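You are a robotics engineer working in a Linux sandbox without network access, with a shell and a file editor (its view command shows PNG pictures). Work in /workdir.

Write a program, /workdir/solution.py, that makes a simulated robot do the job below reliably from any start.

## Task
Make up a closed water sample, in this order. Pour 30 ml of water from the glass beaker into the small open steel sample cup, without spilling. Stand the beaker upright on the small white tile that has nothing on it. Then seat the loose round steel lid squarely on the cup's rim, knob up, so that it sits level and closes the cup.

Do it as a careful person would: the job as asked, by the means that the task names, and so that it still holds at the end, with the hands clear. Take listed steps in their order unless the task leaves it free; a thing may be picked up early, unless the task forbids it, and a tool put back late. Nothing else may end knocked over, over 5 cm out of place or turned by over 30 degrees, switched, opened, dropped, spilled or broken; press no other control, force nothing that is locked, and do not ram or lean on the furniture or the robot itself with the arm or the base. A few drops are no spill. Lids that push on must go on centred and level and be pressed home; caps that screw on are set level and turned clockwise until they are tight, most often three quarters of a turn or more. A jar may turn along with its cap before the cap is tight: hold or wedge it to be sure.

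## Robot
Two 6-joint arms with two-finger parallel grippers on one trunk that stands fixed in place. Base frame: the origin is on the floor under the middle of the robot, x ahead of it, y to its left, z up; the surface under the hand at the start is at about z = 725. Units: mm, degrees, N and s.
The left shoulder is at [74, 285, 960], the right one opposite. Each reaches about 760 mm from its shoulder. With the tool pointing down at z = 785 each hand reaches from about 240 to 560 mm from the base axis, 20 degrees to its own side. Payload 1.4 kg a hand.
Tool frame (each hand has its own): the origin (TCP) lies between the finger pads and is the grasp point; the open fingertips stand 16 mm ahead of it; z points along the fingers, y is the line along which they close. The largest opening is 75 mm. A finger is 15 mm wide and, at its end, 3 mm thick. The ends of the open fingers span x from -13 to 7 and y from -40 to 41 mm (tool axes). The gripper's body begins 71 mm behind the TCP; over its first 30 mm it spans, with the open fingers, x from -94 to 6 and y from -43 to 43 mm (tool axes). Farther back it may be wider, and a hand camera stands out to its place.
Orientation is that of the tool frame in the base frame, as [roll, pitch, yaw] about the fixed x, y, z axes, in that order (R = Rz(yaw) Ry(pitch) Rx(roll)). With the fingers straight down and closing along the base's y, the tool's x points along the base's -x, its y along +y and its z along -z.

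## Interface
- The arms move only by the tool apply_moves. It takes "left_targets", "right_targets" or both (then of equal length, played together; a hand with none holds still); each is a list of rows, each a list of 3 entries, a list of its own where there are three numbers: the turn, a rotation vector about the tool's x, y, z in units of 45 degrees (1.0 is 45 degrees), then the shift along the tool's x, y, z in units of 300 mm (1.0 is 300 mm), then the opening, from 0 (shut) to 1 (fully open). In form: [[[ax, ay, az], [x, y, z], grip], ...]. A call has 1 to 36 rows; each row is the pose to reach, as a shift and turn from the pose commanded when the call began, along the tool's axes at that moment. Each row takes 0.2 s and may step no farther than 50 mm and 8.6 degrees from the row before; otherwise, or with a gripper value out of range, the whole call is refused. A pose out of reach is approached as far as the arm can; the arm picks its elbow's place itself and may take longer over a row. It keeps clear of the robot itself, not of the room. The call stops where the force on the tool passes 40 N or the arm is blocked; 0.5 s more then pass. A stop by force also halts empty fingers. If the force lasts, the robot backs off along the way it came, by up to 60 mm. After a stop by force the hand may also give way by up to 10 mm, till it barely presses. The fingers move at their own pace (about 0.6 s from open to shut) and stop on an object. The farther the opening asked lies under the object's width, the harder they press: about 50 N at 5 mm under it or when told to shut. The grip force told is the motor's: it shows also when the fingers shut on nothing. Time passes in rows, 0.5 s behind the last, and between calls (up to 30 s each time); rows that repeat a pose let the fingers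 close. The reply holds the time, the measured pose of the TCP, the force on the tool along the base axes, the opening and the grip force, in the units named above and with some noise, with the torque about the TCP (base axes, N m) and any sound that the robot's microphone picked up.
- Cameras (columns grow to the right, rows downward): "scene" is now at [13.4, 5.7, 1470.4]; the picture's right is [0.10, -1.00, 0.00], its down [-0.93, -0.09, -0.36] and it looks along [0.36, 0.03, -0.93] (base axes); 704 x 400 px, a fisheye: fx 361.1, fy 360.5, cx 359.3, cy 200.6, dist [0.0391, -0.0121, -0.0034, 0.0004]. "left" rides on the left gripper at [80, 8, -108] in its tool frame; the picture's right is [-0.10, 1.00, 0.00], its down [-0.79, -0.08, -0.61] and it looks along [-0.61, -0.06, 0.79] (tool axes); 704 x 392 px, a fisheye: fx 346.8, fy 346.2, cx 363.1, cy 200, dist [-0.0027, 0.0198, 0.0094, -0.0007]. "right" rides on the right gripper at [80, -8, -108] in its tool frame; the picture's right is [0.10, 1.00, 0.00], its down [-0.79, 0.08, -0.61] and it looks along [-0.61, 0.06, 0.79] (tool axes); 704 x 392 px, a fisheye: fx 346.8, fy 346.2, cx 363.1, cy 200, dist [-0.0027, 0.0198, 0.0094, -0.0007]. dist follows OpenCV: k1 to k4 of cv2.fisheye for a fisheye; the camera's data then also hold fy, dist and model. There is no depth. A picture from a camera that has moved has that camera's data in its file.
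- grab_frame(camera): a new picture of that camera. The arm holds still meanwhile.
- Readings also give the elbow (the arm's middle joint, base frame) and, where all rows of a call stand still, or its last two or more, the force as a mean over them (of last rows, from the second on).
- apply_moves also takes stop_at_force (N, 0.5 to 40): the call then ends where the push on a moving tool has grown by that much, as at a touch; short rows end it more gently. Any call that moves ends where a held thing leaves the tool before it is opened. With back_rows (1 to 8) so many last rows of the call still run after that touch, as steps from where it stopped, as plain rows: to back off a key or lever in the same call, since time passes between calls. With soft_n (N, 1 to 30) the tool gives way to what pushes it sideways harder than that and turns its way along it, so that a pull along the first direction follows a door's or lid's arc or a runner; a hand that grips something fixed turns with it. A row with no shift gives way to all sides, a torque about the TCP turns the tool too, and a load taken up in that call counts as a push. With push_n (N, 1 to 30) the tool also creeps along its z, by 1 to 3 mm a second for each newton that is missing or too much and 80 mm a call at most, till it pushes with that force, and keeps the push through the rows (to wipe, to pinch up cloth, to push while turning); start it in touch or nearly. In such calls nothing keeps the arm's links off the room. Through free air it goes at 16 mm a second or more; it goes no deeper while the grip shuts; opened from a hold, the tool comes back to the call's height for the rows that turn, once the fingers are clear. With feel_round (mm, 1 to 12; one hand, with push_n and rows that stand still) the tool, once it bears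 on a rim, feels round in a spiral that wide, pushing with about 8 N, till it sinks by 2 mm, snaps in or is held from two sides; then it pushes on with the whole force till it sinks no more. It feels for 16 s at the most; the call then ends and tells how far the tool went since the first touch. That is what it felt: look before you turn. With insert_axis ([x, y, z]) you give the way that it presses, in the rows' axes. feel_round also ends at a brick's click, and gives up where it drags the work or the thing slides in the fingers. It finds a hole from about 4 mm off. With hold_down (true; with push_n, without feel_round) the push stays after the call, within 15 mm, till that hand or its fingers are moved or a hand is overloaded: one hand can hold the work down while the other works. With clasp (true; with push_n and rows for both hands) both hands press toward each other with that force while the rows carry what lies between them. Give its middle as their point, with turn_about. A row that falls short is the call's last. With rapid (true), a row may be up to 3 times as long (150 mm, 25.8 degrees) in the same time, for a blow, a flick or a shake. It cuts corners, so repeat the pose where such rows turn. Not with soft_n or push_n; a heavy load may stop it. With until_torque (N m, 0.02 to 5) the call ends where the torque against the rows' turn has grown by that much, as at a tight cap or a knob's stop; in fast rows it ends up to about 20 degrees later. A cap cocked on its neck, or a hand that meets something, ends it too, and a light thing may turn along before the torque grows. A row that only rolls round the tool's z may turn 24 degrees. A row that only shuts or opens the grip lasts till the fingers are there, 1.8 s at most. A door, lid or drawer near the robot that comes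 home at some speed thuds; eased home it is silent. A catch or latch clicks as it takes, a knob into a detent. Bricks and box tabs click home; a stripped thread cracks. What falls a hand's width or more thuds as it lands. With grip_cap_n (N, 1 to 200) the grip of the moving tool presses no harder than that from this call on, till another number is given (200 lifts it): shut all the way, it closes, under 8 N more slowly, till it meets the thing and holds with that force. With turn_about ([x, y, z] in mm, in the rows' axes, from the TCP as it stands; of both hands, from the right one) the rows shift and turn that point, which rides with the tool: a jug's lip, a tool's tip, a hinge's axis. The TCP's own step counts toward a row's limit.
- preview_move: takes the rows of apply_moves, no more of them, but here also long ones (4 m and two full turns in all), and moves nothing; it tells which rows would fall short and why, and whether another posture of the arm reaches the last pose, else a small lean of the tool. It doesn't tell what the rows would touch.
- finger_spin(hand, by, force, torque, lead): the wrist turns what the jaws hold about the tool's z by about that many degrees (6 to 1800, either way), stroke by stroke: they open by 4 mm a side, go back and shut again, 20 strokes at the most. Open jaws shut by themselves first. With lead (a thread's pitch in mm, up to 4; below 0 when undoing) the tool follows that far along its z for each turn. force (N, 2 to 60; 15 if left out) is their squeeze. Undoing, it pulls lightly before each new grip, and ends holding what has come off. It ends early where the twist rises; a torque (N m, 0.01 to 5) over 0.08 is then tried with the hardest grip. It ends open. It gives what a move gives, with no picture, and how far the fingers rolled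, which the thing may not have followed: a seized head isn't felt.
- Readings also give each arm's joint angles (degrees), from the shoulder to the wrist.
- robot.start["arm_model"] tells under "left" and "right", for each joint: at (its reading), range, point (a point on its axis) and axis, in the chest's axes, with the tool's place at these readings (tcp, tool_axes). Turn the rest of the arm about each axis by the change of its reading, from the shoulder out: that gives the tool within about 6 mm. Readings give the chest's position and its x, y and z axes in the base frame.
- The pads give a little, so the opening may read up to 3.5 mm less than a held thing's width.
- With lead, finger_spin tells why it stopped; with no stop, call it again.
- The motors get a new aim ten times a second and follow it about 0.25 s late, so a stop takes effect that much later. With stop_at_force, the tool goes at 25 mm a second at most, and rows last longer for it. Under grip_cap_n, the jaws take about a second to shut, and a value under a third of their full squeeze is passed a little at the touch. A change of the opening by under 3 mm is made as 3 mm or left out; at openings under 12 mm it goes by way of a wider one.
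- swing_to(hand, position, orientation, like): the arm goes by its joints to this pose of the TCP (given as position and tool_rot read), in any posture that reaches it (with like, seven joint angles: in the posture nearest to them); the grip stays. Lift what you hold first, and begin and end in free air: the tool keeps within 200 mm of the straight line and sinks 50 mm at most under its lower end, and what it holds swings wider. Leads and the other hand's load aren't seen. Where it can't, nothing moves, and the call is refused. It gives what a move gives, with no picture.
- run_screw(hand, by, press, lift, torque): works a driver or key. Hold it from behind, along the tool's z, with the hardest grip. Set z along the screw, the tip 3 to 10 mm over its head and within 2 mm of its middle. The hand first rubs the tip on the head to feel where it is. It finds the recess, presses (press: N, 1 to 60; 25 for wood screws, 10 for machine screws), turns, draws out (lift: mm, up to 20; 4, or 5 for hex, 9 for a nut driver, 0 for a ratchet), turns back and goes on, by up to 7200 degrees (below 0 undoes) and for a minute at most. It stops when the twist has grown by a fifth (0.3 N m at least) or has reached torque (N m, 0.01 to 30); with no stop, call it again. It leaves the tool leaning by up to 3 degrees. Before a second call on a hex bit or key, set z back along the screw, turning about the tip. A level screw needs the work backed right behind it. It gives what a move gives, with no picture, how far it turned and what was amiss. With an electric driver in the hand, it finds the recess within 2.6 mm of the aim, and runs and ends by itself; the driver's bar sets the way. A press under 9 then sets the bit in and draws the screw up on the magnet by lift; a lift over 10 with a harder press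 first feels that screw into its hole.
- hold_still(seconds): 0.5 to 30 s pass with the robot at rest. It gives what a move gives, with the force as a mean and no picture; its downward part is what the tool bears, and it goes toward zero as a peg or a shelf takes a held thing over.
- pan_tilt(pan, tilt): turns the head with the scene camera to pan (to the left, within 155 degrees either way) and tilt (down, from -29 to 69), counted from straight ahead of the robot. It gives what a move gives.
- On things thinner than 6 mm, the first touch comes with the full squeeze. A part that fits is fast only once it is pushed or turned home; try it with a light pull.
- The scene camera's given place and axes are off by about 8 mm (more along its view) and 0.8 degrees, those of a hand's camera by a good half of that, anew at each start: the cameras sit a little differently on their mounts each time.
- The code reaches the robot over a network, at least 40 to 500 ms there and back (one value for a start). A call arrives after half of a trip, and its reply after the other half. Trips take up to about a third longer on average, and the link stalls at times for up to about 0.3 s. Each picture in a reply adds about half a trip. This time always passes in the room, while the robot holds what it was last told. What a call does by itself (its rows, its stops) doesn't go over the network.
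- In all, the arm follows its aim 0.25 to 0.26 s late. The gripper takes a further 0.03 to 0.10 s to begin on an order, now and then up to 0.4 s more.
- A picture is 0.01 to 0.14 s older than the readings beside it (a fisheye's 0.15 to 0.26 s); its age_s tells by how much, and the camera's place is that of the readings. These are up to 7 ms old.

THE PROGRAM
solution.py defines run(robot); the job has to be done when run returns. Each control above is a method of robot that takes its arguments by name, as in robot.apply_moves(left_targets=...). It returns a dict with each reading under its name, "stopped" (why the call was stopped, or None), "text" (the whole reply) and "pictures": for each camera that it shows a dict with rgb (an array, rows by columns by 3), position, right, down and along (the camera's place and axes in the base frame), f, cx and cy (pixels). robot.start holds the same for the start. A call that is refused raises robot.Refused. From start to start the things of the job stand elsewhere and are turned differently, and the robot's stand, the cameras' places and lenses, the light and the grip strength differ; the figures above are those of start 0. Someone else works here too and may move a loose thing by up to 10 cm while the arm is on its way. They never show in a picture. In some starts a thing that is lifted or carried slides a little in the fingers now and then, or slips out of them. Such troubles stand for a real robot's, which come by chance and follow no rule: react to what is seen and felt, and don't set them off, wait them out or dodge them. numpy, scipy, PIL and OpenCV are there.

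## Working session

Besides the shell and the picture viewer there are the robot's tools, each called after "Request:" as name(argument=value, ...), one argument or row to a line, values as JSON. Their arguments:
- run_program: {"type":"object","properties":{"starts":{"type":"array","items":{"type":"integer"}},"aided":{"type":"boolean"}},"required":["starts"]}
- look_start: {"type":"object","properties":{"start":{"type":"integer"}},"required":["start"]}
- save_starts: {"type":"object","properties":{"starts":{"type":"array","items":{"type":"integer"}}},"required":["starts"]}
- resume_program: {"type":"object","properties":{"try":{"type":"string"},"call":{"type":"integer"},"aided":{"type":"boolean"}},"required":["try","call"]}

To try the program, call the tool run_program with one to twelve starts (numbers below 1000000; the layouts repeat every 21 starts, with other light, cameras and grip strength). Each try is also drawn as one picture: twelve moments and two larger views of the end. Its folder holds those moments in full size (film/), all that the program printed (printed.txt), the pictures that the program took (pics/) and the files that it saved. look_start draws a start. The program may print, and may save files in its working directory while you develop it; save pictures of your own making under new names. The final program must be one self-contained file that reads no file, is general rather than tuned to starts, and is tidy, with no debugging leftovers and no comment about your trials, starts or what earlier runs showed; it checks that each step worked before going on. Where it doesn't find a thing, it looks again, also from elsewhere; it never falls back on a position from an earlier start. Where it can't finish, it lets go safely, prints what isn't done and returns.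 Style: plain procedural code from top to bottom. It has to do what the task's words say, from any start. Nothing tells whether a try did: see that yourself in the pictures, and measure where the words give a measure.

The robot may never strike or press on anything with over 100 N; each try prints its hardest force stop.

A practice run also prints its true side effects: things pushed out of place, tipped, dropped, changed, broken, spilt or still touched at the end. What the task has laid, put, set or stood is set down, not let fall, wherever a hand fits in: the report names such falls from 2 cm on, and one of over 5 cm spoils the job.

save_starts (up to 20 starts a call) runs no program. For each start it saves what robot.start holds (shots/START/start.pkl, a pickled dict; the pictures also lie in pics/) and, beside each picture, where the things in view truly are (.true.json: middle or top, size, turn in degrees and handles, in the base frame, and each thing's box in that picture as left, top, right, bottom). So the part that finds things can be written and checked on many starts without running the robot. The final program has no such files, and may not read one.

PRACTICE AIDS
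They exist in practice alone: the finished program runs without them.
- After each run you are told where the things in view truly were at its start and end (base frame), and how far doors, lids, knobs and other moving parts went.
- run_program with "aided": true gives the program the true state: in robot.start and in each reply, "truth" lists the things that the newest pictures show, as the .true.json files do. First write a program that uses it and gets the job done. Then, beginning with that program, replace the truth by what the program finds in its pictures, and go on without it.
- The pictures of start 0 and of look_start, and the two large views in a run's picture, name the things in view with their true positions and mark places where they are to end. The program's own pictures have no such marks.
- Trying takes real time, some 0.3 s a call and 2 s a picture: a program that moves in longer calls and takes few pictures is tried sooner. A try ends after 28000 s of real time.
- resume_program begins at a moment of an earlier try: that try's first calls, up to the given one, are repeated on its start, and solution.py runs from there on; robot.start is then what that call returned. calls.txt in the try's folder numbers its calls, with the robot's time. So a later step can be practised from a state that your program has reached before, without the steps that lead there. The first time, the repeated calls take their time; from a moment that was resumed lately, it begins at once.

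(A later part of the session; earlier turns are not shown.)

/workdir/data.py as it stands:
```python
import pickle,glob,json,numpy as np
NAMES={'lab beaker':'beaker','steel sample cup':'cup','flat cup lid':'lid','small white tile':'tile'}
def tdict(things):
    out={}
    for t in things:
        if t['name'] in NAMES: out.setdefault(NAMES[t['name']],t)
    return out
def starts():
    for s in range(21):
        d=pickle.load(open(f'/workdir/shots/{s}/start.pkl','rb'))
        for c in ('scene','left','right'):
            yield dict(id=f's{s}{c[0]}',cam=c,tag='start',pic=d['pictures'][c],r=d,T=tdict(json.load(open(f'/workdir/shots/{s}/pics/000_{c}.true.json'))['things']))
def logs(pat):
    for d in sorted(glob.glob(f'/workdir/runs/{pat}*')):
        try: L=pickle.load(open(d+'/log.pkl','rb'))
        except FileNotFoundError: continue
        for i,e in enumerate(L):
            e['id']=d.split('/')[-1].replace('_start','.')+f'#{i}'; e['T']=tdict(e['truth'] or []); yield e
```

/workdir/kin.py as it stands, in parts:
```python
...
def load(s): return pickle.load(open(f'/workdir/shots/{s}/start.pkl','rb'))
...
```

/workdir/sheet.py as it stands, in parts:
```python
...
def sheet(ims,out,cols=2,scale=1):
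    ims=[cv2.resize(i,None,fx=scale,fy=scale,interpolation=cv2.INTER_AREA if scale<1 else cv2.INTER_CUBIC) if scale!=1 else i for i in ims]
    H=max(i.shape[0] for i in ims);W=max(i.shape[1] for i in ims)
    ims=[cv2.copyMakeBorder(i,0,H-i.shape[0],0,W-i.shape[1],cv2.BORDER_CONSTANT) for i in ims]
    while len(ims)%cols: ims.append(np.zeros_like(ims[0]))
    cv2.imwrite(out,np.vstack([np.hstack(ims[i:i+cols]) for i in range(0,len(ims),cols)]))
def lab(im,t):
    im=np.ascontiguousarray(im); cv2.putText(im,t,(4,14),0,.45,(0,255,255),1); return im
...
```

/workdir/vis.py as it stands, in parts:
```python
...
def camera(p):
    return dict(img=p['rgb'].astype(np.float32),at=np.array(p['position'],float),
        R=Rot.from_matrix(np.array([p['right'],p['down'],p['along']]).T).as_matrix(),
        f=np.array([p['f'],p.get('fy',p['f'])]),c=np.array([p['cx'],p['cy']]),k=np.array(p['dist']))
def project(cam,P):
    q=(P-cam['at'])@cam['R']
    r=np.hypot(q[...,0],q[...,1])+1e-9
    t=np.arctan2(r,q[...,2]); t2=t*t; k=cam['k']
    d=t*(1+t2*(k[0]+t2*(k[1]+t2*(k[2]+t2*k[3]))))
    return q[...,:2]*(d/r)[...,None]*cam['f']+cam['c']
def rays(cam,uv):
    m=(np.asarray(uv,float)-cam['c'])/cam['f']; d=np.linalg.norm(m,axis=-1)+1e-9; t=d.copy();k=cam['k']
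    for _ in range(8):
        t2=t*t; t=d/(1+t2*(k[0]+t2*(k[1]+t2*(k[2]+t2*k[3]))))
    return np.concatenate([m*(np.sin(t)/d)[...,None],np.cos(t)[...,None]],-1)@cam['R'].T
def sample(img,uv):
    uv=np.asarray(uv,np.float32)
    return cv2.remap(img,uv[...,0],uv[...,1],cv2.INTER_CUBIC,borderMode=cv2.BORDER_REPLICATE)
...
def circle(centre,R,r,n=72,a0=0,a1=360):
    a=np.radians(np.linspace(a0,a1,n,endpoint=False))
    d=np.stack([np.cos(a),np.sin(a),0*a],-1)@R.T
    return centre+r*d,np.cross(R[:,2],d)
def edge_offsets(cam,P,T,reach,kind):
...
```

View /workdir/view/s.png

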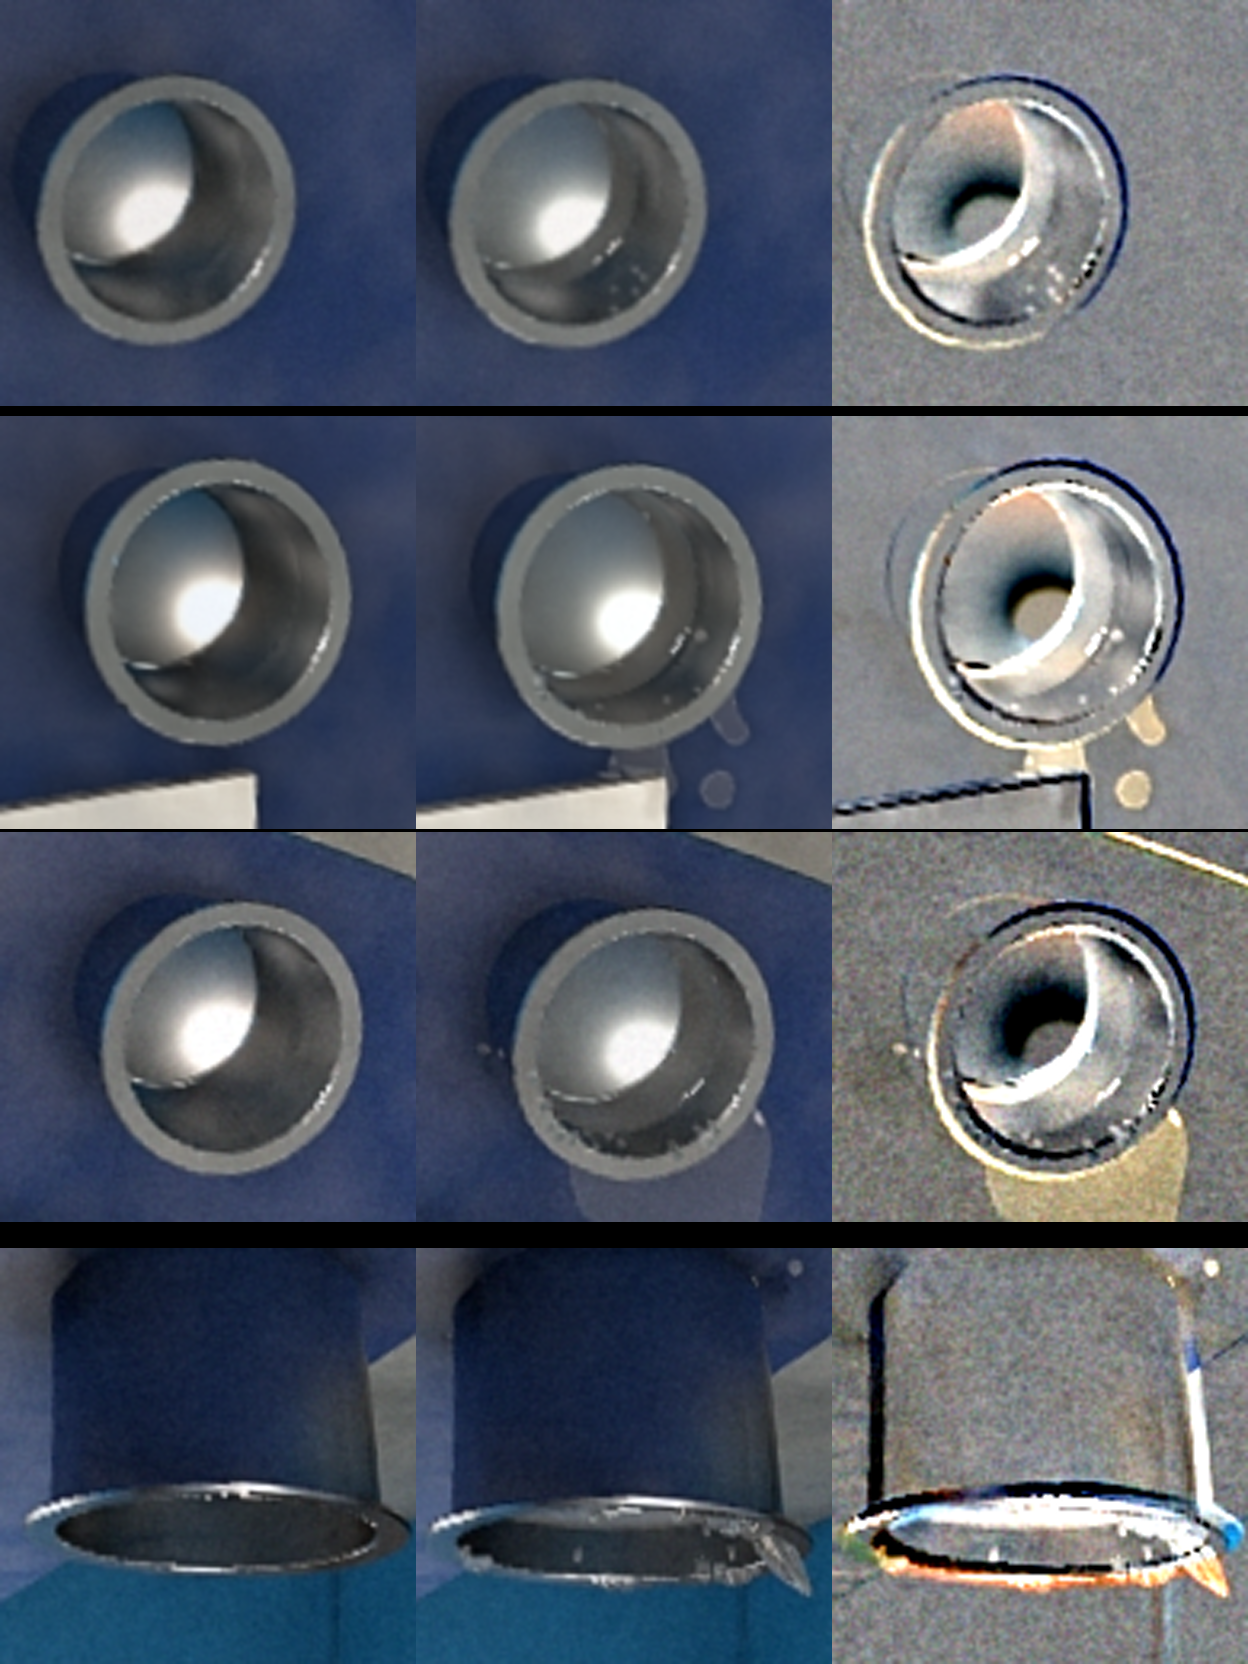

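```bash
cd /workdir; python3 t_geo.py; python3 - <<'E'
from data import *
for e in logs('009_start21'):
    if e['cam']=='right' and e['tag'] in('lid','cup','watch'): print(e['tag'],e['r']['right_position'],e['r']['right_tool_rot'],e['pic']['position'],e['pic']['f'],e['pic']['cx'],e['pic']['cy'])
E
```

```text
009.21#9 lid 0 [  8.26 -11.14  16.04] [-0.63 -4.64] [0.96] dist 284.2 / 296.7
009.21#10 lid 12 [ -0.13 -11.47  11.75] [-1.08 -4.65] [0.95] dist 192.4 / 203.1
009.21#11 cup 24 [-3.03  9.26 20.27] [ 1.96 -4.36 24.63] [0.81 0.54] dist 238.0 / 257.4
009.21#12 cup 24 [-5.11  8.95 15.16] [ 2.16 -5.34 24.71] [0.52 0.51] dist 180.3 / 195.5
009.21#13 cup 24 [  5.41 -10.32  15.63] [ 0.87 -3.2  24.44] [0.9  0.73] dist 239.9 / 257.3
009.22#9 lid 0 [-9.51  4.63  9.28] [1.19 0.32] [0.97] dist 285.5 / 297.0
009.22#10 lid 12 [-10.23  12.78   7.08] [1.06 0.66] [0.96] dist 196.0 / 206.4
009.22#11 cup 12 [-14.88  -3.28   7.86] [-0.22  1.68 24.5 ] [0.89 0.79] dist 234.9 / 248.1
009.22#12 cup 12 [-10.33  -1.44  12.44] [ 0.76  1.09 24.36] [0.69 0.7 ] dist 173.3 / 189.0
009.22#13 cup 12 [-4.79 -7.52 14.84] [ 1.48  1.12 24.45] [0.86 0.79] dist 247.0 / 263.4
009.23#9 lid 12 [12.03 -4.2  13.73] [ 0.74 -1.84] [0.96] dist 288.4 / 297.4
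009.23#10 lid 12 [ 8.66 -5.26 11.4 ] [ 0.34 -2.29] [0.96] dist 197.0 / 203.3
009.23#11 cup 24 [ 2.89  3.73 18.76] [ 1.39 -1.39 24.69] [0.85 0.63] dist 245.1 / 261.3
009.23#12 cup 12 [ 2.8   2.78 15.32] [ 2.23 -2.29 24.5 ] [0.74 0.67] dist 185.8 / 197.9
009.23#13 cup 24 [13.37 -9.07 18.77] [ 1.41 -1.08 24.61] [0.91 0.76] dist 239.6 / 257.2
009.24#9 lid 0 [10.73  3.62  6.28] [-0.46 -3.11] [0.95] dist 295.9 / 298.2
009.24#10 lid 0 [6.33 5.17 2.98] [-0.83 -4.  ] [0.96] dist 205.3 / 204.9
009.24#11 cup 24 [ 1.89 16.92 11.76] [ 1.9  -4.16 24.71] [0.79 0.67] dist 245.9 / 254.9
009.24#12 cup 12 [-0.13 16.23  7.34] [ 2.49 -4.72 24.62] [0.64 0.67] dist 192.7 / 197.9
009.24#13 cup 12 [-1.92 -3.04  5.7 ] [ 0.27 -2.94 24.49] [0.91 0.8 ] dist 244.7 / 251.3
009.25#9 lid 24 [-6.63 12.67 12.65] [3.4  0.59] [0.96] dist 283.0 / 296.3
009.25#10 lid -12 [-6.77  8.38  9.16] [ 3.23 -0.09] [0.96] dist 193.0 / 203.7
009.25#11 cup 24 [-11.64   9.03  16.48] [ 3.06 -0.32 24.6 ] [0.81 0.55] dist 242.1 / 260.9
009.25#12 cup 12 [-10.2    7.74  11.87] [ 3.25 -0.27 24.61] [0.68 0.58] dist 183.3 / 198.0
009.25#13 cup 12 [-0.43 -0.91 20.83] [ 3.36  0.29 24.39] [0.9  0.73] dist 235.2 / 252.6
009.26#9 lid -12 [ 2.08 11.83  9.73] [ 2.31 -3.05] [0.94] dist 287.7 / 295.7
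009.26#10 lid 0 [-2.69  9.03  6.61] [ 2.34 -3.7 ] [0.94] dist 198.9 / 205.5
009.26#11 cup 12 [-11.04  21.49  16.2 ] [ 3.47 -2.24 24.67] [0.76 0.59] dist 240.8 / 258.1
009.26#12 cup 12 [-11.66  18.07  12.41] [ 3.31 -2.09 24.61] [0.52 0.59] dist 183.9 / 198.6
009.26#13 cup 24 [-5.77  4.76 17.85] [ 3.04 -1.77 24.41] [0.91 0.75] dist 238.3 / 250.9
lid [300.5, -346.1, 902.7] [-179.9, 1.3, -179.7] [ 218.4 -352.9 1008.8] 346.8 363.1 200.0
lid [303.6, -348.3, 803.6] [-179.9, 1.2, -179.8] [ 221.3 -355.5  909.5] 346.8 363.1 200.0
cup [362.8, -151.3, 899.3] [179.8, 0.6, -179.6] [ 282.1 -159.4 1005.9] 346.8 363.1 200.0
cup [365.8, -148.7, 832.8] [179.6, 1.0, -179.6] [ 284.5 -157.1  939.2] 346.8 363.1 200.0
watch [415.3, -282.8, 871.9] [-179.6, 1.0, -179.8] [ 333.6 -289.5  978.9] 346.8 363.1 200.0
```

```bash
cd /workdir; python3 - <<'E'
from data import *
from scipy.spatial.transform import Rotation as Rot
for p in ('003','004','005','006','007','008'):
  for e in logs(p):
    if e['cam']=='left' and 'beaker' in e['T'] and (e['tag'] in ('grip','lift','lift2','pre','at','open') or e['id'].split('#')[1] in '0123'):
        R=Rot.from_euler('xyz',e['r']['left_tool_rot'],degrees=True).as_matrix()
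        az=np.degrees(np.arctan2(R[1,1],R[0,1])); b=e['T']['beaker']
        print(e['id'],e['tag'],'yaz %.1f'%az,'yaw',b['yaw'],'diff %.1f mod36 %.1f'%((b['yaw']-az)%180,(b['yaw']-az)%36),'w',e['r']['left_gripper_width'],b['centre'],b['size'],b['tilt'])
import json
for s in range(21):
    T=tdict(json.load(open(f'/workdir/shots/{s}/pics/000_scene.true.json'))['things'])
    print(s,{k:(v['size'],v['yaw']) for k,v in T.items() if k in('beaker','cup')})
E
grep -h -i "beaker" runs/00[4-8]*/*.txt | head -30
```

```text
004.8#1 high yaz 61.0 yaw 95.0 diff 34.0 mod36 34.0 w 75.0 [518.0, 42.0, 772.0] [75.0, 71.0, 95.0] 0
004.8#3 mid yaz 61.0 yaw 95.0 diff 34.0 mod36 34.0 w 75.0 [518.0, 42.0, 772.0] [75.0, 71.0, 95.0] 0
004.8#4 pre yaz 61.0 yaw 95.0 diff 34.0 mod36 34.0 w 75.0 [518.0, 42.0, 772.0] [75.0, 71.0, 95.0] 0
005.8#0 in yaz 60.8 yaw 98.0 diff 37.2 mod36 1.2 w 75.0 [520.0, 42.0, 772.0] [75.0, 71.0, 95.0] 0
005.8#1 grip yaz 60.8 yaw 99.0 diff 38.2 mod36 2.2 w 68.5 [521.0, 44.0, 773.0] [75.0, 71.0, 95.0] 0
005.8#2 lift yaz 60.8 yaw 99.0 diff 38.2 mod36 2.2 w 68.5 [510.0, 51.0, 813.0] [75.0, 71.0, 95.0] 5
005.8#12 60 yaz 48.6 yaw 105.0 diff 56.4 mod36 20.4 w 68.5 [451.0, -87.0, 788.0] [75.0, 71.0, 95.0] 60
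006.8#0 grip yaz 60.7 yaw 100.0 diff 39.3 mod36 3.3 w 68.1 [522.0, 45.0, 773.0] [75.0, 71.0, 95.0] 0
006.8#1 lift yaz 60.8 yaw 100.0 diff 39.2 mod36 3.2 w 68.1 [524.0, 43.0, 842.0] [75.0, 71.0, 95.0] 1
006.8#12 64 yaz -7.3 yaw 58.0 diff 65.3 mod36 29.3 w 68.1 [444.0, -90.0, 795.0] [75.0, 71.0, 95.0] 63
006.8#23 back yaz 15.2 yaw 54.0 diff 38.8 mod36 2.8 w 68.1 [440.0, -88.0, 833.0] [75.0, 71.0, 95.0] 0
006.8#26 lift2 yaz 61.1 yaw 100.0 diff 38.9 mod36 2.9 w 68.1 [522.0, 42.0, 841.0] [75.0, 71.0, 95.0] 1
007.10#0 grip yaz 64.2 yaw -106.0 diff 9.8 mod36 9.8 w 70.4 [509.0, 84.0, 773.0] [75.0, 71.0, 95.0] 1
007.10#1 lift yaz 64.1 yaw -106.0 diff 9.9 mod36 9.9 w 70.4 [510.0, 82.0, 843.0] [75.0, 71.0, 95.0] 1
007.10#12 64 yaz -7.7 yaw -176.0 diff 11.7 mod36 11.7 w 70.4 [405.0, -33.0, 798.0] [75.0, 71.0, 95.0] 64
007.10#23 back yaz 15.2 yaw -155.0 diff 9.8 mod36 9.8 w 70.4 [399.0, -35.0, 837.0] [75.0, 71.0, 95.0] 2
007.10#26 lift2 yaz 64.4 yaw -106.0 diff 9.6 mod36 9.6 w 70.4 [507.0, 82.0, 839.0] [75.0, 71.0, 95.0] 1
007.14#0 grip yaz 69.0 yaw -121.0 diff 170.0 mod36 26.0 w 73.0 [438.0, 154.0, 773.0] [75.0, 71.0, 95.0] 1
007.14#1 lift yaz 69.2 yaw -121.0 diff 169.8 mod36 25.8 w 72.6 [439.0, 153.0, 841.0] [75.0, 71.0, 95.0] 1
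007.14#12 64 yaz -7.5 yaw 163.0 diff 170.5 mod36 26.5 w 72.6 [348.0, -11.0, 802.0] [75.0, 71.0, 95.0] 66
007.14#23 back yaz 15.3 yaw -177.0 diff 167.7 mod36 23.7 w 70.7 [344.0, -20.0, 832.0] [75.0, 71.0, 95.0] 5
007.14#26 lift2 yaz 69.3 yaw -128.0 diff 162.7 mod36 18.7 w 69.6 [438.0, 155.0, 839.0] [75.0, 71.0, 95.0] 4
008.14#0 grip yaz 53.9 yaw -110.0 diff 16.1 mod36 16.1 w 71.4 [434.0, 157.0, 773.0] [75.0, 71.0, 95.0] 1
008.14#1 lift yaz 54.2 yaw -110.0 diff 15.8 mod36 15.8 w 69.4 [434.0, 161.0, 839.0] [75.0, 71.0, 95.0] 4
008.14#23 back yaz 15.6 yaw -148.0 diff 16.4 mod36 16.4 w 69.1 [341.0, -10.0, 830.0] [75.0, 71.0, 95.0] 5
008.14#25 lift2 yaz 54.5 yaw -109.0 diff 16.5 mod36 16.5 w 69.1 [432.0, 158.0, 838.0] [75.0, 71.0, 95.0] 3
0 {'beaker': ([75.0, 71.0, 95.0], 98.0), 'cup': ([62.0, 59.0, 41.0], -48.0)}
1 {'beaker': ([75.0, 71.0, 95.0], -107.0), 'cup': ([62.0, 59.0, 41.0], -56.0)}
2 {'beaker': ([75.0, 71.0, 95.0], 56.0), 'cup': ([62.0, 59.0, 41.0], -116.0)}
3 {'beaker': ([75.0, 71.0, 95.0], 139.0), 'cup': ([62.0, 59.0, 41.0], 178.0)}
4 {'beaker': ([75.0, 71.0, 95.0], 72.0), 'cup': ([62.0, 59.0, 41.0], -49.0)}
5 {'beaker': ([75.0, 71.0, 95.0], -47.0), 'cup': ([62.0, 59.0, 41.0], 115.0)}
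6 {'beaker': ([75.0, 71.0, 95.0], 130.0), 'cup': ([62.0, 59.0, 41.0], -43.0)}
7 {'beaker': ([75.0, 71.0, 95.0], -106.0), 'cup': ([62.0, 59.0, 41.0], 48.0)}
8 {'beaker': ([75.0, 71.0, 95.0], 95.0), 'cup': ([62.0, 59.0, 41.0], -47.0)}
9 {'beaker': ([75.0, 71.0, 95.0], -116.0), 'cup': ([62.0, 59.0, 41.0], 123.0)}
10 {'beaker': ([75.0, 71.0, 95.0], -115.0), 'cup': ([62.0, 59.0, 41.0], -104.0)}
11 {'beaker': ([75.0, 71.0, 95.0], -107.0), 'cup': ([62.0, 59.0, 41.0], -135.0)}
12 {'beaker': ([75.0, 71.0, 95.0], 151.0), 'cup': ([62.0, 59.0, 41.0], 91.0)}
13 {'beaker': ([75.0, 71.0, 95.0], 167.0), 'cup': ([62.0, 59.0, 41.0], -85.0)}
14 {'beaker': ([75.0, 71.0, 95.0], -111.0), 'cup': ([62.0, 59.0, 41.0], 144.0)}
15 {'beaker': ([75.0, 71.0, 95.0], 158.0), 'cup': ([62.0, 59.0, 41.0], 66.0)}
16 {'beaker': ([75.0, 71.0, 95.0], -104.0), 'cup': ([62.0, 59.0, 41.0], -9.0)}
17 {'beaker': ([75.0, 71.0, 95.0], 153.0), 'cup': ([62.0, 59.0, 41.0], -31.0)}
18 {'beaker': ([75.0, 71.0, 95.0], 122.0), 'cup': ([62.0, 59.0, 41.0], 71.0)}
19 {'beaker': ([75.0, 71.0, 95.0], 123.0), 'cup': ([62.0, 59.0, 41.0], -76.0)}
20 {'beaker': ([75.0, 71.0, 95.0], 28.0), 'cup': ([62.0, 59.0, 41.0], -15.0)}
{'name': 'lab beaker', 'centre': [521.0, 44.0, 773.0], 'size': [75.0, 71.0, 95.0], 'yaw': 99.0, 'tilt': 0, 'foot_top_z': [725.0, 820.0]}
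{'name': 'lab beaker', 'centre': [521.0, 44.0, 773.0], 'size': [75.0, 71.0, 95.0], 'yaw': 99.0, 'tilt': 0, 'foot_top_z': [725.0, 820.0]}
{'name': 'lab beaker', 'centre': [510.0, 51.0, 813.0], 'size': [75.0, 71.0, 95.0], 'yaw': 99.0, 'tilt': 5, 'foot_top_z': [762.0, 865.0]}
{'name': 'lab beaker', 'centre': [450.0, -85.0, 784.0], 'size': [75.0, 71.0, 95.0], 'yaw': 101.0, 'tilt': 55, 'foot_top_z': [715.0, 853.0]}
{'name': 'lab beaker', 'centre': [450.0, -86.0, 786.0], 'size': [75.0, 71.0, 95.0], 'yaw': 104.0, 'tilt': 58, 'foot_top_z': [718.0, 855.0]}
{'name': 'lab beaker', 'centre': [451.0, -87.0, 788.0], 'size': [75.0, 71.0, 95.0], 'yaw': 105.0, 'tilt': 60, 'foot_top_z': [720.0, 856.0]}
{'name': 'lab beaker', 'centre': [451.0, -88.0, 790.0], 'size': [75.0, 71.0, 95.0], 'yaw': 107.0, 'tilt': 62, 'foot_top_z': [723.0, 858.0]}
{'name': 'lab beaker', 'centre': [452.0, -88.0, 792.0], 'size': [75.0, 71.0, 95.0], 'yaw': 109.0, 'tilt': 64, 'foot_top_z': [726.0, 859.0]}
{'name': 'lab beaker', 'centre': [451.0, -89.0, 794.0], 'size': [75.0, 71.0, 95.0], 'yaw': 111.0, 'tilt': 66, 'foot_top_z': [728.0, 860.0]}
{'name': 'lab beaker', 'centre': [452.0, -90.0, 796.0], 'size': [75.0, 71.0, 95.0], 'yaw': 113.0, 'tilt': 68, 'foot_top_z': [731.0, 862.0]}
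{'name': 'lab beaker', 'centre': [452.0, -91.0, 799.0], 'size': [75.0, 71.0, 95.0], 'yaw': 115.0, 'tilt': 70, 'foot_top_z': [734.0, 863.0]}
{'name': 'lab beaker', 'centre': [522.0, 45.0, 773.0], 'size': [75.0, 71.0, 95.0], 'yaw': 100.0, 'tilt': 0, 'foot_top_z': [725.0, 820.0]}
{'name': 'lab beaker', 'centre': [524.0, 43.0, 842.0], 'size': [75.0, 71.0, 95.0], 'yaw': 100.0, 'tilt': 1, 'foot_top_z': [794.0, 890.0]}
{'name': 'lab beaker', 'centre': [444.0, -90.0, 794.0], 'size': [75.0, 71.0, 95.0], 'yaw': 57.0, 'tilt': 59, 'foot_top_z': [735.0, 853.0]}
{'name': 'lab beaker', 'centre': [444.0, -90.0, 795.0], 'size': [75.0, 71.0, 95.0], 'yaw': 58.0, 'tilt': 62, 'foot_top_z': [737.0, 853.0]}
{'name': 'lab beaker', 'centre': [444.0, -90.0, 795.0], 'size': [75.0, 71.0, 95.0], 'yaw': 58.0, 'tilt': 63, 'foot_top_z': [738.0, 852.0]}
{'name': 'lab beaker', 'centre': [443.0, -91.0, 795.0], 'size': [75.0, 71.0, 95.0], 'yaw': 58.0, 'tilt': 66, 'foot_top_z': [739.0, 851.0]}
{'name': 'lab beaker', 'centre': [444.0, -92.0, 796.0], 'size': [75.0, 71.0, 95.0], 'yaw': 59.0, 'tilt': 67, 'foot_top_z': [741.0, 851.0]}
{'name': 'lab beaker', 'centre': [443.0, -93.0, 797.0], 'size': [75.0, 71.0, 95.0], 'yaw': 60.0, 'tilt': 69, 'foot_top_z': [743.0, 851.0]}
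{'name': 'lab beaker', 'centre': [444.0, -93.0, 800.0], 'size': [75.0, 71.0, 95.0], 'yaw': 62.0, 'tilt': 72, 'foot_top_z': [747.0, 853.0]}
{'name': 'lab beaker', 'centre': [509.0, 84.0, 773.0], 'size': [75.0, 71.0, 95.0], 'yaw': -106.0, 'tilt': 1, 'foot_top_z': [725.0, 821.0]}
{'name': 'lab beaker', 'centre': [510.0, 82.0, 843.0], 'size': [75.0, 71.0, 95.0], 'yaw': -106.0, 'tilt': 1, 'foot_top_z': [795.0, 892.0]}
{'name': 'lab beaker', 'centre': [406.0, -32.0, 796.0], 'size': [75.0, 71.0, 95.0], 'yaw': -173.0, 'tilt': 61, 'foot_top_z': [730.0, 861.0]}
{'name': 'lab beaker', 'centre': [405.0, -33.0, 797.0], 'size': [75.0, 71.0, 95.0], 'yaw': -174.0, 'tilt': 62, 'foot_top_z': [733.0, 862.0]}
{'name': 'lab beaker', 'centre': [405.0, -33.0, 798.0], 'size': [75.0, 71.0, 95.0], 'yaw': -176.0, 'tilt': 64, 'foot_top_z': [734.0, 862.0]}
{'name': 'lab beaker', 'centre': [405.0, -32.0, 799.0], 'size': [75.0, 71.0, 95.0], 'yaw': -178.0, 'tilt': 66, 'foot_top_z': [736.0, 862.0]}
{'name': 'lab beaker', 'centre': [404.0, -31.0, 798.0], 'size': [75.0, 71.0, 95.0], 'yaw': 179.0, 'tilt': 69, 'foot_top_z': [736.0, 861.0]}
{'name': 'lab beaker', 'centre': [405.0, -33.0, 800.0], 'size': [75.0, 71.0, 95.0], 'yaw': 177.0, 'tilt': 70, 'foot_top_z': [739.0, 861.0]}
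{'name': 'lab beaker', 'centre': [405.0, -35.0, 804.0], 'size': [75.0, 71.0, 95.0], 'yaw': 174.0, 'tilt': 73, 'foot_top_z': [744.0, 864.0]}
{'name': 'lab beaker', 'centre': [438.0, 154.0, 773.0], 'size': [75.0, 71.0, 95.0], 'yaw': -121.0, 'tilt': 1, 'foot_top_z': [725.0, 821.0]}
```

```bash
cd /workdir; python3 sheet.py 008 "cam=='right' and tag in('55','64','70')" 3 0.8; cp view/s.png view/a.png; python3 sheet.py 005 "cam=='right'" 3 0.8; python3 - <<'E'
import cv2,numpy as np
a=cv2.imread('/workdir/view/a.png');b=cv2.imread('/workdir/view/s.png');print(a.shape,b.shape)
cv2.imwrite('/workdir/view/s.png',np.vstack([a,b[:a.shape[0]*2]]))
E
```

```text
(314, 1689, 3) (1256, 1689, 3)
```

View /workdir/view/s.png

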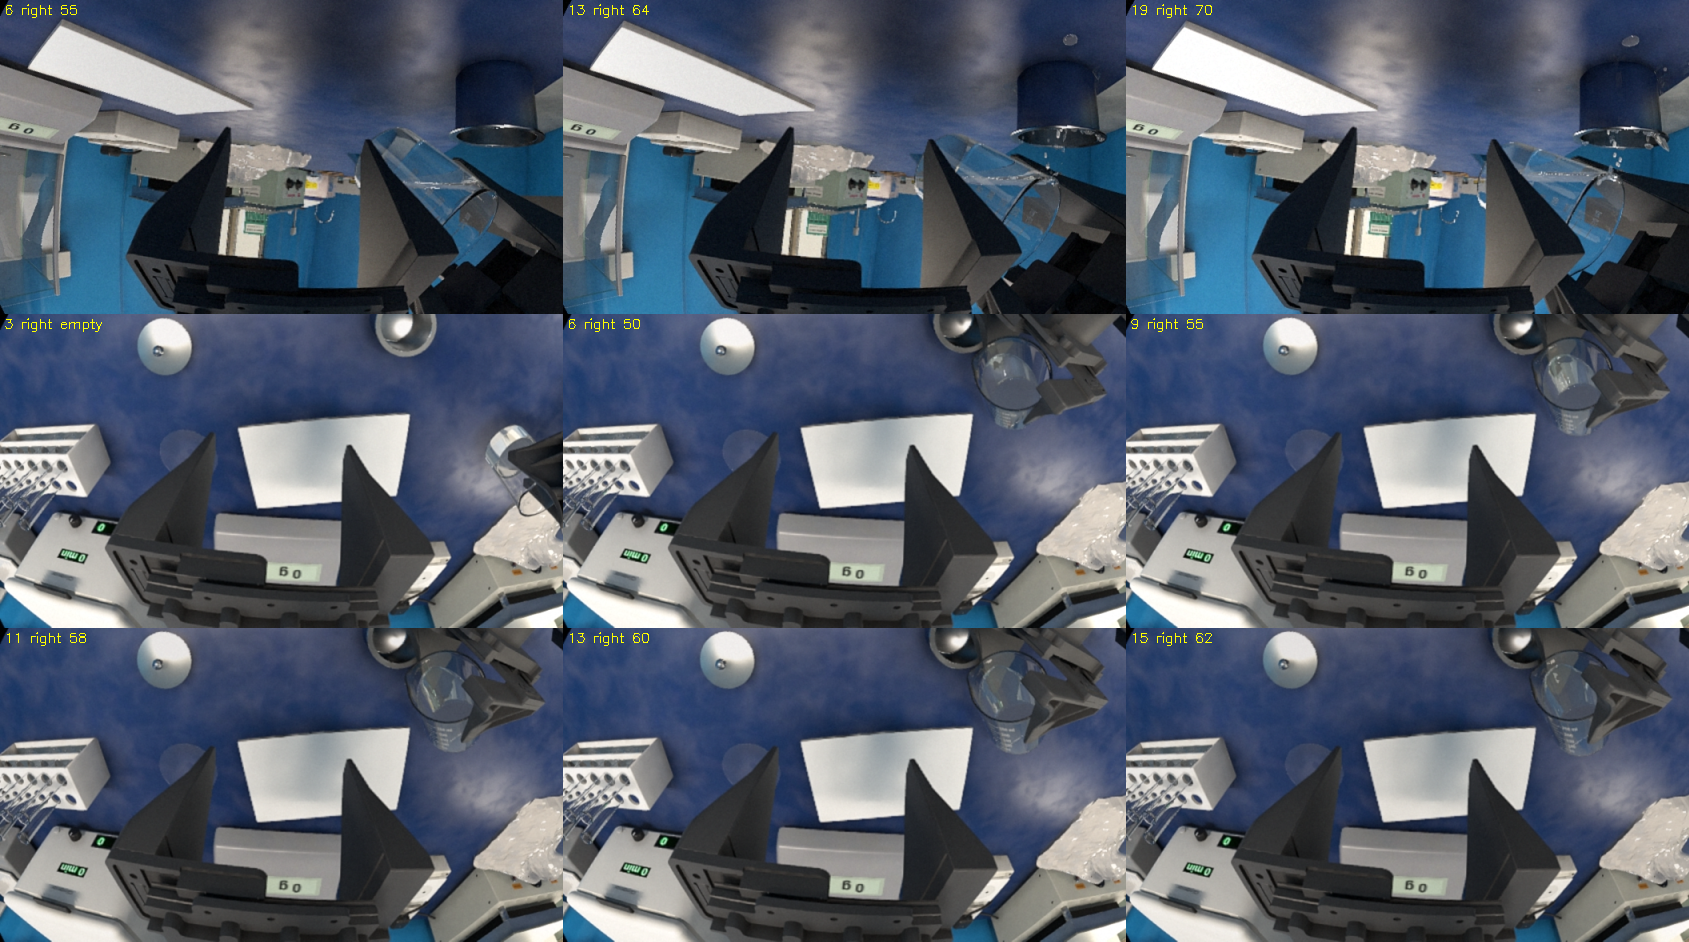

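```bash
cd /workdir; cat > t1.py <<'E'
from data import *
from vis import *
from sheet import *
from scipy.spatial.transform import Rotation as Rot
ims=[]
L=[e for e in logs('009') if e['tag']=='lid' and e['cam']=='right'][0:6:4]
for e in L:
    cam=camera(e['pic']); R=Rot.from_euler('xyz',e['r']['right_tool_rot'],degrees=True).as_matrix(); p=np.array(e['r']['right_position'])
    x0,y0,sc=150,130,2.1
    im=cv2.resize(np.clip(255*(cam['img'][y0:330,x0:550,::-1]/255)**.6,0,255).astype(np.uint8),None,fx=sc,fy=sc,interpolation=cv2.INTER_CUBIC)
    for P in ([7,37.5,16],[-13,37.5,16],[7,-37.5,16],[-13,-37.5,16],[0,37.5,0],[0,-37.5,0],[7,37.5,-30],[7,-37.5,-30],[-13,37.5,-30],[-13,-37.5,-30],[0,0,0]):
        u=(project(cam,p+R@np.array(P,float))-[x0,y0]+.5)*sc-.5
        cv2.circle(im,tuple(np.round(u).astype(int)),2,(0,0,255),-1); cv2.putText(im,f'{P[0]},{P[2]}',tuple(np.round(u).astype(int)+4),0,.4,(0,255,255))
    ims.append(im)
sheet(ims,'view/a.png',2)
ims=[]
for e in logs('009'):
    if e['tag'] in('b75','b55') and 'beaker' in e['T']:
        cam=camera(e['pic']); b=e['T']['beaker']; c=np.array(b['centre']);c[2]=800
        u=project(cam,c).astype(int); x0,y0=max(0,u[0]-70),max(0,u[1]-80); sc=2
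        im=cv2.resize(cam['img'][y0:y0+160,x0:x0+140,::-1].astype(np.uint8),None,fx=sc,fy=sc,interpolation=cv2.INTER_CUBIC)
        az=np.degrees(np.arctan2(c[1]-cam['at'][1],c[0]-cam['at'][0]))
        ims.append(lab(im,f"{e['id']} rho {(b['yaw']-180-az+180)%360-180:.0f}"))
sheet(ims,'view/b.png',6)
cv2.imwrite('view/s.png',np.vstack([cv2.imread('view/a.png'),cv2.imread('view/b.png')]))
E
python3 t1.py
```

```text
(no output)
```

View /workdir/view/s.png

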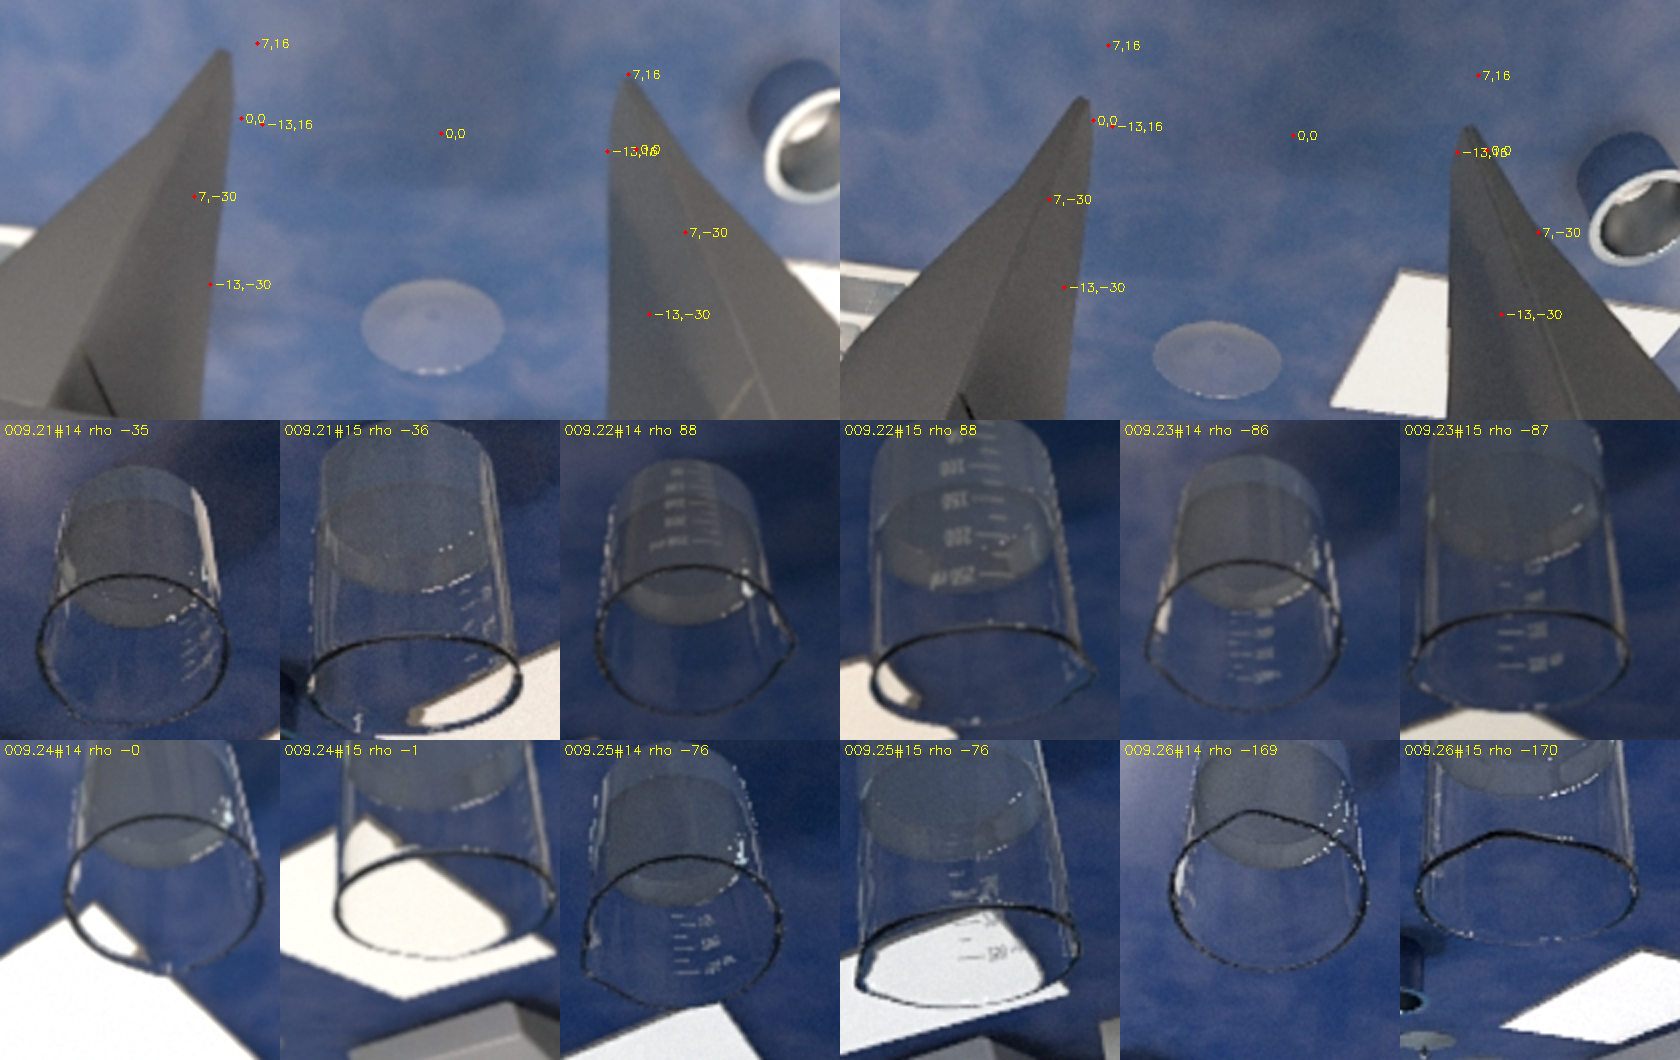

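```bash
cd /workdir; cat > t_fing.py <<'E'
from data import *
from vis import *
from sheet import *
np.set_printoptions(precision=1,suppress=True,linewidth=170)
def tool_cam(e):
    cam=camera(e['pic']); h=e['cam']
    R=Rot.from_euler('xyz',e['r'][h+'_tool_rot'],degrees=True).as_matrix(); p=np.array(e['r'][h+'_position'])
    cam['at']=R.T@(cam['at']-p); cam['R']=R.T@cam['R']; return cam
def outline(cam):
    b=cv2.GaussianBlur(cam['img'],(0,0),.6)[...,2]
    out=[]
    for u0,u1 in ((170,350),(380,560)):
        rows=[]
        for v in range(140,255):
            r=b[v,u0:u1]; lo=np.percentile(b[225:250,u0:u1],10); hi=np.median(b[130:150,u0:u1]); th=(lo+hi)/2
            m=np.nonzero(r<th)[0]
            if len(m)<1 or m[0]==0 or m[-1]==len(r)-1: continue
            a=m[0]-(th-r[m[0]])/(r[m[0]-1]-r[m[0]]); c=m[-1]+(th-r[m[-1]])/(r[m[-1]+1]-r[m[-1]])
            rows.append((v,a+u0,c+u0))
        out.append(np.array(rows))
    return out
if __name__=='__main__':
  for e in logs('009'):
    if e['tag']=='lid' and e['id'].endswith('#9'):
        cam=tool_cam(e); o=outline(cam)
        ap=np.array([[(r[0,1]+r[0,2])/2,r[0,0]-.5] for r in o])
        d=rays(cam,ap); P=cam['at']+d*((16-cam['at'][2])/d[:,2])[:,None]
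        print(e['id'],cam['at'],ap.ravel(),P.ravel())
        if e['id'][:6] in('009.21','009.23'):
            from scipy.optimize import least_squares
            tips=np.array([[4,-39,16],[4,39,16.]])
            s=least_squares(lambda x:(project(cam,tips-x)-ap).ravel(),[0,0,0]).x; cam['at']=cam['at']+s; print('shift',s)
            for sg,r in zip((-1,1),o):
                r=r[[2,6,10,15,20,25,30,40,50,60,75]]
                inn=np.c_[r[:,2 if sg<0 else 1],r[:,0]]; out=np.c_[r[:,1 if sg<0 else 2],r[:,0]]
                d=rays(cam,inn); P=cam['at']+d*((sg*37.5-cam['at'][1])/d[:,1])[:,None]; print(' inner x',P[:,0],'z',P[:,2])
                d=rays(cam,out); P=cam['at']+d*((5-cam['at'][0])/d[:,0])[:,None]; print(' outer y',P[:,1],'z',P[:,2])
E
python3 t_fing.py
```

```text
009.21#9 [  79.7   -6.6 -107.9] [254.8 152.5 529.9 157.5] [  5.3 -45.3  16.   15.7  74.5  16. ]
shift [-30.7  -7.8  43.8]
 inner x [  1.6   0.1  -1.2  -2.7  -4.4  -5.8  -7.2 -10.1 -12.  -14.2 -16.5] z [13.7 14.1 14.1 13.9 14.  13.6 12.2  9.6  7.5  5.8  2.2]
 outer y [-37.8 -38.1 -38.3 -38.7 -39.1 -39.4 -39.9 -41.2 -42.6 -43.9 -45.8] z [  7.9   5.9   4.    1.7  -0.4  -2.5  -5.3 -10.5 -14.  -17.3 -21.9]
 inner x [  3.8  -0.1 -40.5 -44.2 -47.1 -59.7 -61.3 -65.  -68.3 -71.5 -75.6] z [20.6 24.5 85.  85.8 85.5 79.  76.7 72.9 68.5 64.2 57.3]
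 outer y [44.8 43.1 40.5 39.5 35.3 37.2 35.4 31.2 18.8 20.  21.8] z [ 20.3  17.6  14.9  12.    8.8  -2.5  -4.7  -8.8 -13.2 -16.2 -20.4]
009.22#9 [  80.5   -7.2 -107.6] [274.2 146.5 462.7 163.5] [  9.4 -37.   16.    9.2  43.   16. ]
009.23#9 [  79.8   -8.8 -107.9] [264.1 175.5 449.6 189.5] [ -5.8 -44.2  16.   -5.7  38.7  16. ]
shift [4.7 3.1 7.3]
 inner x [  2.1  -0.   -2.6  -5.8  -8.1  -9.9 -11.1 -14.8 -17.8 -20.5 -24.3] z [17.1 17.2 17.1 17.8 17.3 16.  14.  11.5  8.3  4.9 -0.6]
 outer y [-39.7 -40.2 -40.8 -41.3 -41.9 -42.5 -43.  -44.1 -46.2 -48.5 -51.5] z [ 12.5   9.6   6.1   2.7  -0.5  -3.6  -6.7 -12.4 -18.  -23.3 -30.7]Traceback (most recent call last):
  File "/workdir/t_fing.py", line 34, in <module>
    r=r[[2,6,10,15,20,25,30,40,50,60,75]]
      ~^^^^^^^^^^^^^^^^^^^^^^^^^^^^^^^^^^
IndexError: index 75 is out of bounds for axis 0 with size 65
```

```bash
cd /workdir; cat > t_fing2.py <<'E'
from t_fing import *
import itertools
M=np.array([[[3,37.5,16],[-8,37.5,16]],[[-12,37.5,12],[-30,37.5,-8]],[[5,39.5,13],[5,43,-7]],[[5,44,-12],[5,53,-35]]],float)
def fingers(M):
    t=np.linspace(0,1,12)[:,None]
    P=np.concatenate([(a+t*(b-a))*[1,s,1] for s in(-1,1) for a,b in M])
    T=np.concatenate([np.tile((b-a)*[1,s,1],(12,1)) for s in(-1,1) for a,b in M])
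    return P,T/np.linalg.norm(T,axis=1)[:,None]
def locate(cam,M):
    P,T=fingers(M)
    L=cv2.GaussianBlur(np.log(cam['img'].max(-1)+10),(0,0),1.2)
    uv=project(cam,P); t=project(cam,P+.1*T)-uv; n=np.stack([t[:,1],-t[:,0]],-1); n/=np.linalg.norm(n,axis=1)[:,None]
    n*=np.repeat([-1,-1,1,1,1,1,-1,-1],12)[:,None]*-1
    G=np.array(list(itertools.product(np.arange(-16,16.1,1),np.arange(-10,10.1,1),np.arange(-15,15.1,3))))
    U=project(cam,P+G[:,None])
    sc=np.tanh((sample(L,U+2*n)-sample(L,U-2*n))/.4).mean(1)
    g=G[sc.argmax()]
    x,q=fit(cam,lambda x:[(P+x,T,'step')],g,[10,10,10],reaches=(3,2,2))
    return x,q[0],sc.max()
def pics():
    for e in itertools.chain(starts(),logs('009')):
        if e['cam']!='scene' and e['tag'] in('start','lid','cup','watch','b75','b55','f1'): yield e
if __name__=='__main__':
    E=list(pics()); 
    for it in range(3):
        X=[];A=[];B=[];out=[]
        for e in E:
            cam=tool_cam(e); x,q,sc=locate(cam,M); out.append((e['id'],e['tag'],x,q,sc))
            if sc<.6: continue
            if e['tag'] in('start','lid','b75'): X.append(x)
            P,T=fingers(M); hit,n,w,off=edge_offsets(cam,P+x,T,2,'step')
            J=[]
            for i in range(4):
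                for j in range(2):
                    D=np.zeros_like(M); D[i,j,2 if i<2 else 1]=.1
                    J.append(((project(cam,fingers(M+D)[0]+x)-project(cam,P+x))*n).sum(1)/.1)
            w=w/(1+(off/.8)**2)
            A.append(np.array(J).T*w[:,None]);B.append(off*w)
        d=np.linalg.lstsq(np.vstack(A),np.concatenate(B),rcond=None)[0].reshape(4,2)
        for i in range(4): M[i,:,2 if i<2 else 1]+=d[i]
        X=np.array(X); print(it,len(X),X.mean(0),X.std(0),d.ravel())
    print(M.round(1).tolist())
    for o in out:
        if o[1]!='start' and o[0][:6] in('009.21','009.23') or o[4]<.6: print(o[0],o[1],o[2],'%.2f %.2f'%o[3:])
E
time python3 t_fing2.py
```

```text
0 60 [ 3.1 -0.3 -0.8] [3.7 2.8 4.7] [ 0.1  0.1  0.  -1.6 -0.1  0.  -0.1  0.1]
1 60 [ 3.2 -0.3 -0.8] [3.7 2.8 4.6] [ 0.1  0.1  0.2 -1.1 -0.  -0.  -0.   0.1]
2 60 [ 3.2 -0.3 -0.8] [3.7 2.8 4.6] [ 0.1  0.1  0.2 -0.6 -0.  -0.  -0.   0. ]
[[[3.0, 37.5, 16.3], [-8.0, 37.5, 16.3]], [[-12.0, 37.5, 12.4], [-30.0, 37.5, -11.2]], [[5.0, 39.4, 13.0], [5.0, 43.0, -7.0]], [[5.0, 43.8, -12.0], [5.0, 53.2, -35.0]]]
009.21#1 f1 [ 3.5  2.  -2.8] 0.62 0.76
009.21#2 f1 [ 6.5 -3.4 -8.8] 0.53 0.72
009.21#7 f1 [ 3.7  1.9 -2.5] 0.65 0.77
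009.21#8 f1 [ 6.2 -3.6 -8.7] 0.55 0.76
009.21#9 lid [ 6.6 -3.1 -8.9] 0.55 0.77
009.21#10 lid [ 6.9 -3.7 -8.7] 0.54 0.79
009.21#11 cup [ 6.4 -3.7 -8.6] 0.54 0.68
009.21#12 cup [ 6.5 -3.7 -9.2] 0.53 0.66
009.21#13 watch [ 6.8 -4.  -9.1] 0.52 0.75
009.21#14 b75 [ 3.9  2.1 -2.4] 0.63 0.82
009.21#15 b55 [ 3.9  1.9 -3.5] 0.65 0.84
009.23#1 f1 [ 3.3 -3.   3.5] 0.66 0.66
009.23#2 f1 [-4.7 -3.  -6.8] 0.81 0.88
009.23#7 f1 [ 3.  -3.1  4. ] 0.62 0.66
009.23#8 f1 [-4.5 -3.1 -6.8] 0.81 0.88
009.23#9 lid [-4.4 -2.8 -7. ] 0.83 0.87
009.23#10 lid [-4.2 -3.2 -7.2] 0.74 0.84
009.23#11 cup [-4.4 -3.  -7. ] 0.80 0.80
009.23#12 cup [-4.1 -2.7 -6.9] 0.79 0.74
009.23#13 watch [-4.7 -3.  -7. ] 0.84 0.88
009.23#14 b75 [ 2.1 -2.6  4. ] 0.78 0.86
009.23#15 b55 [ 3.  -3.1  3.8] 0.66 0.84
real	0m54.503s
user	0m49.360s
sys	0m5.911s
```

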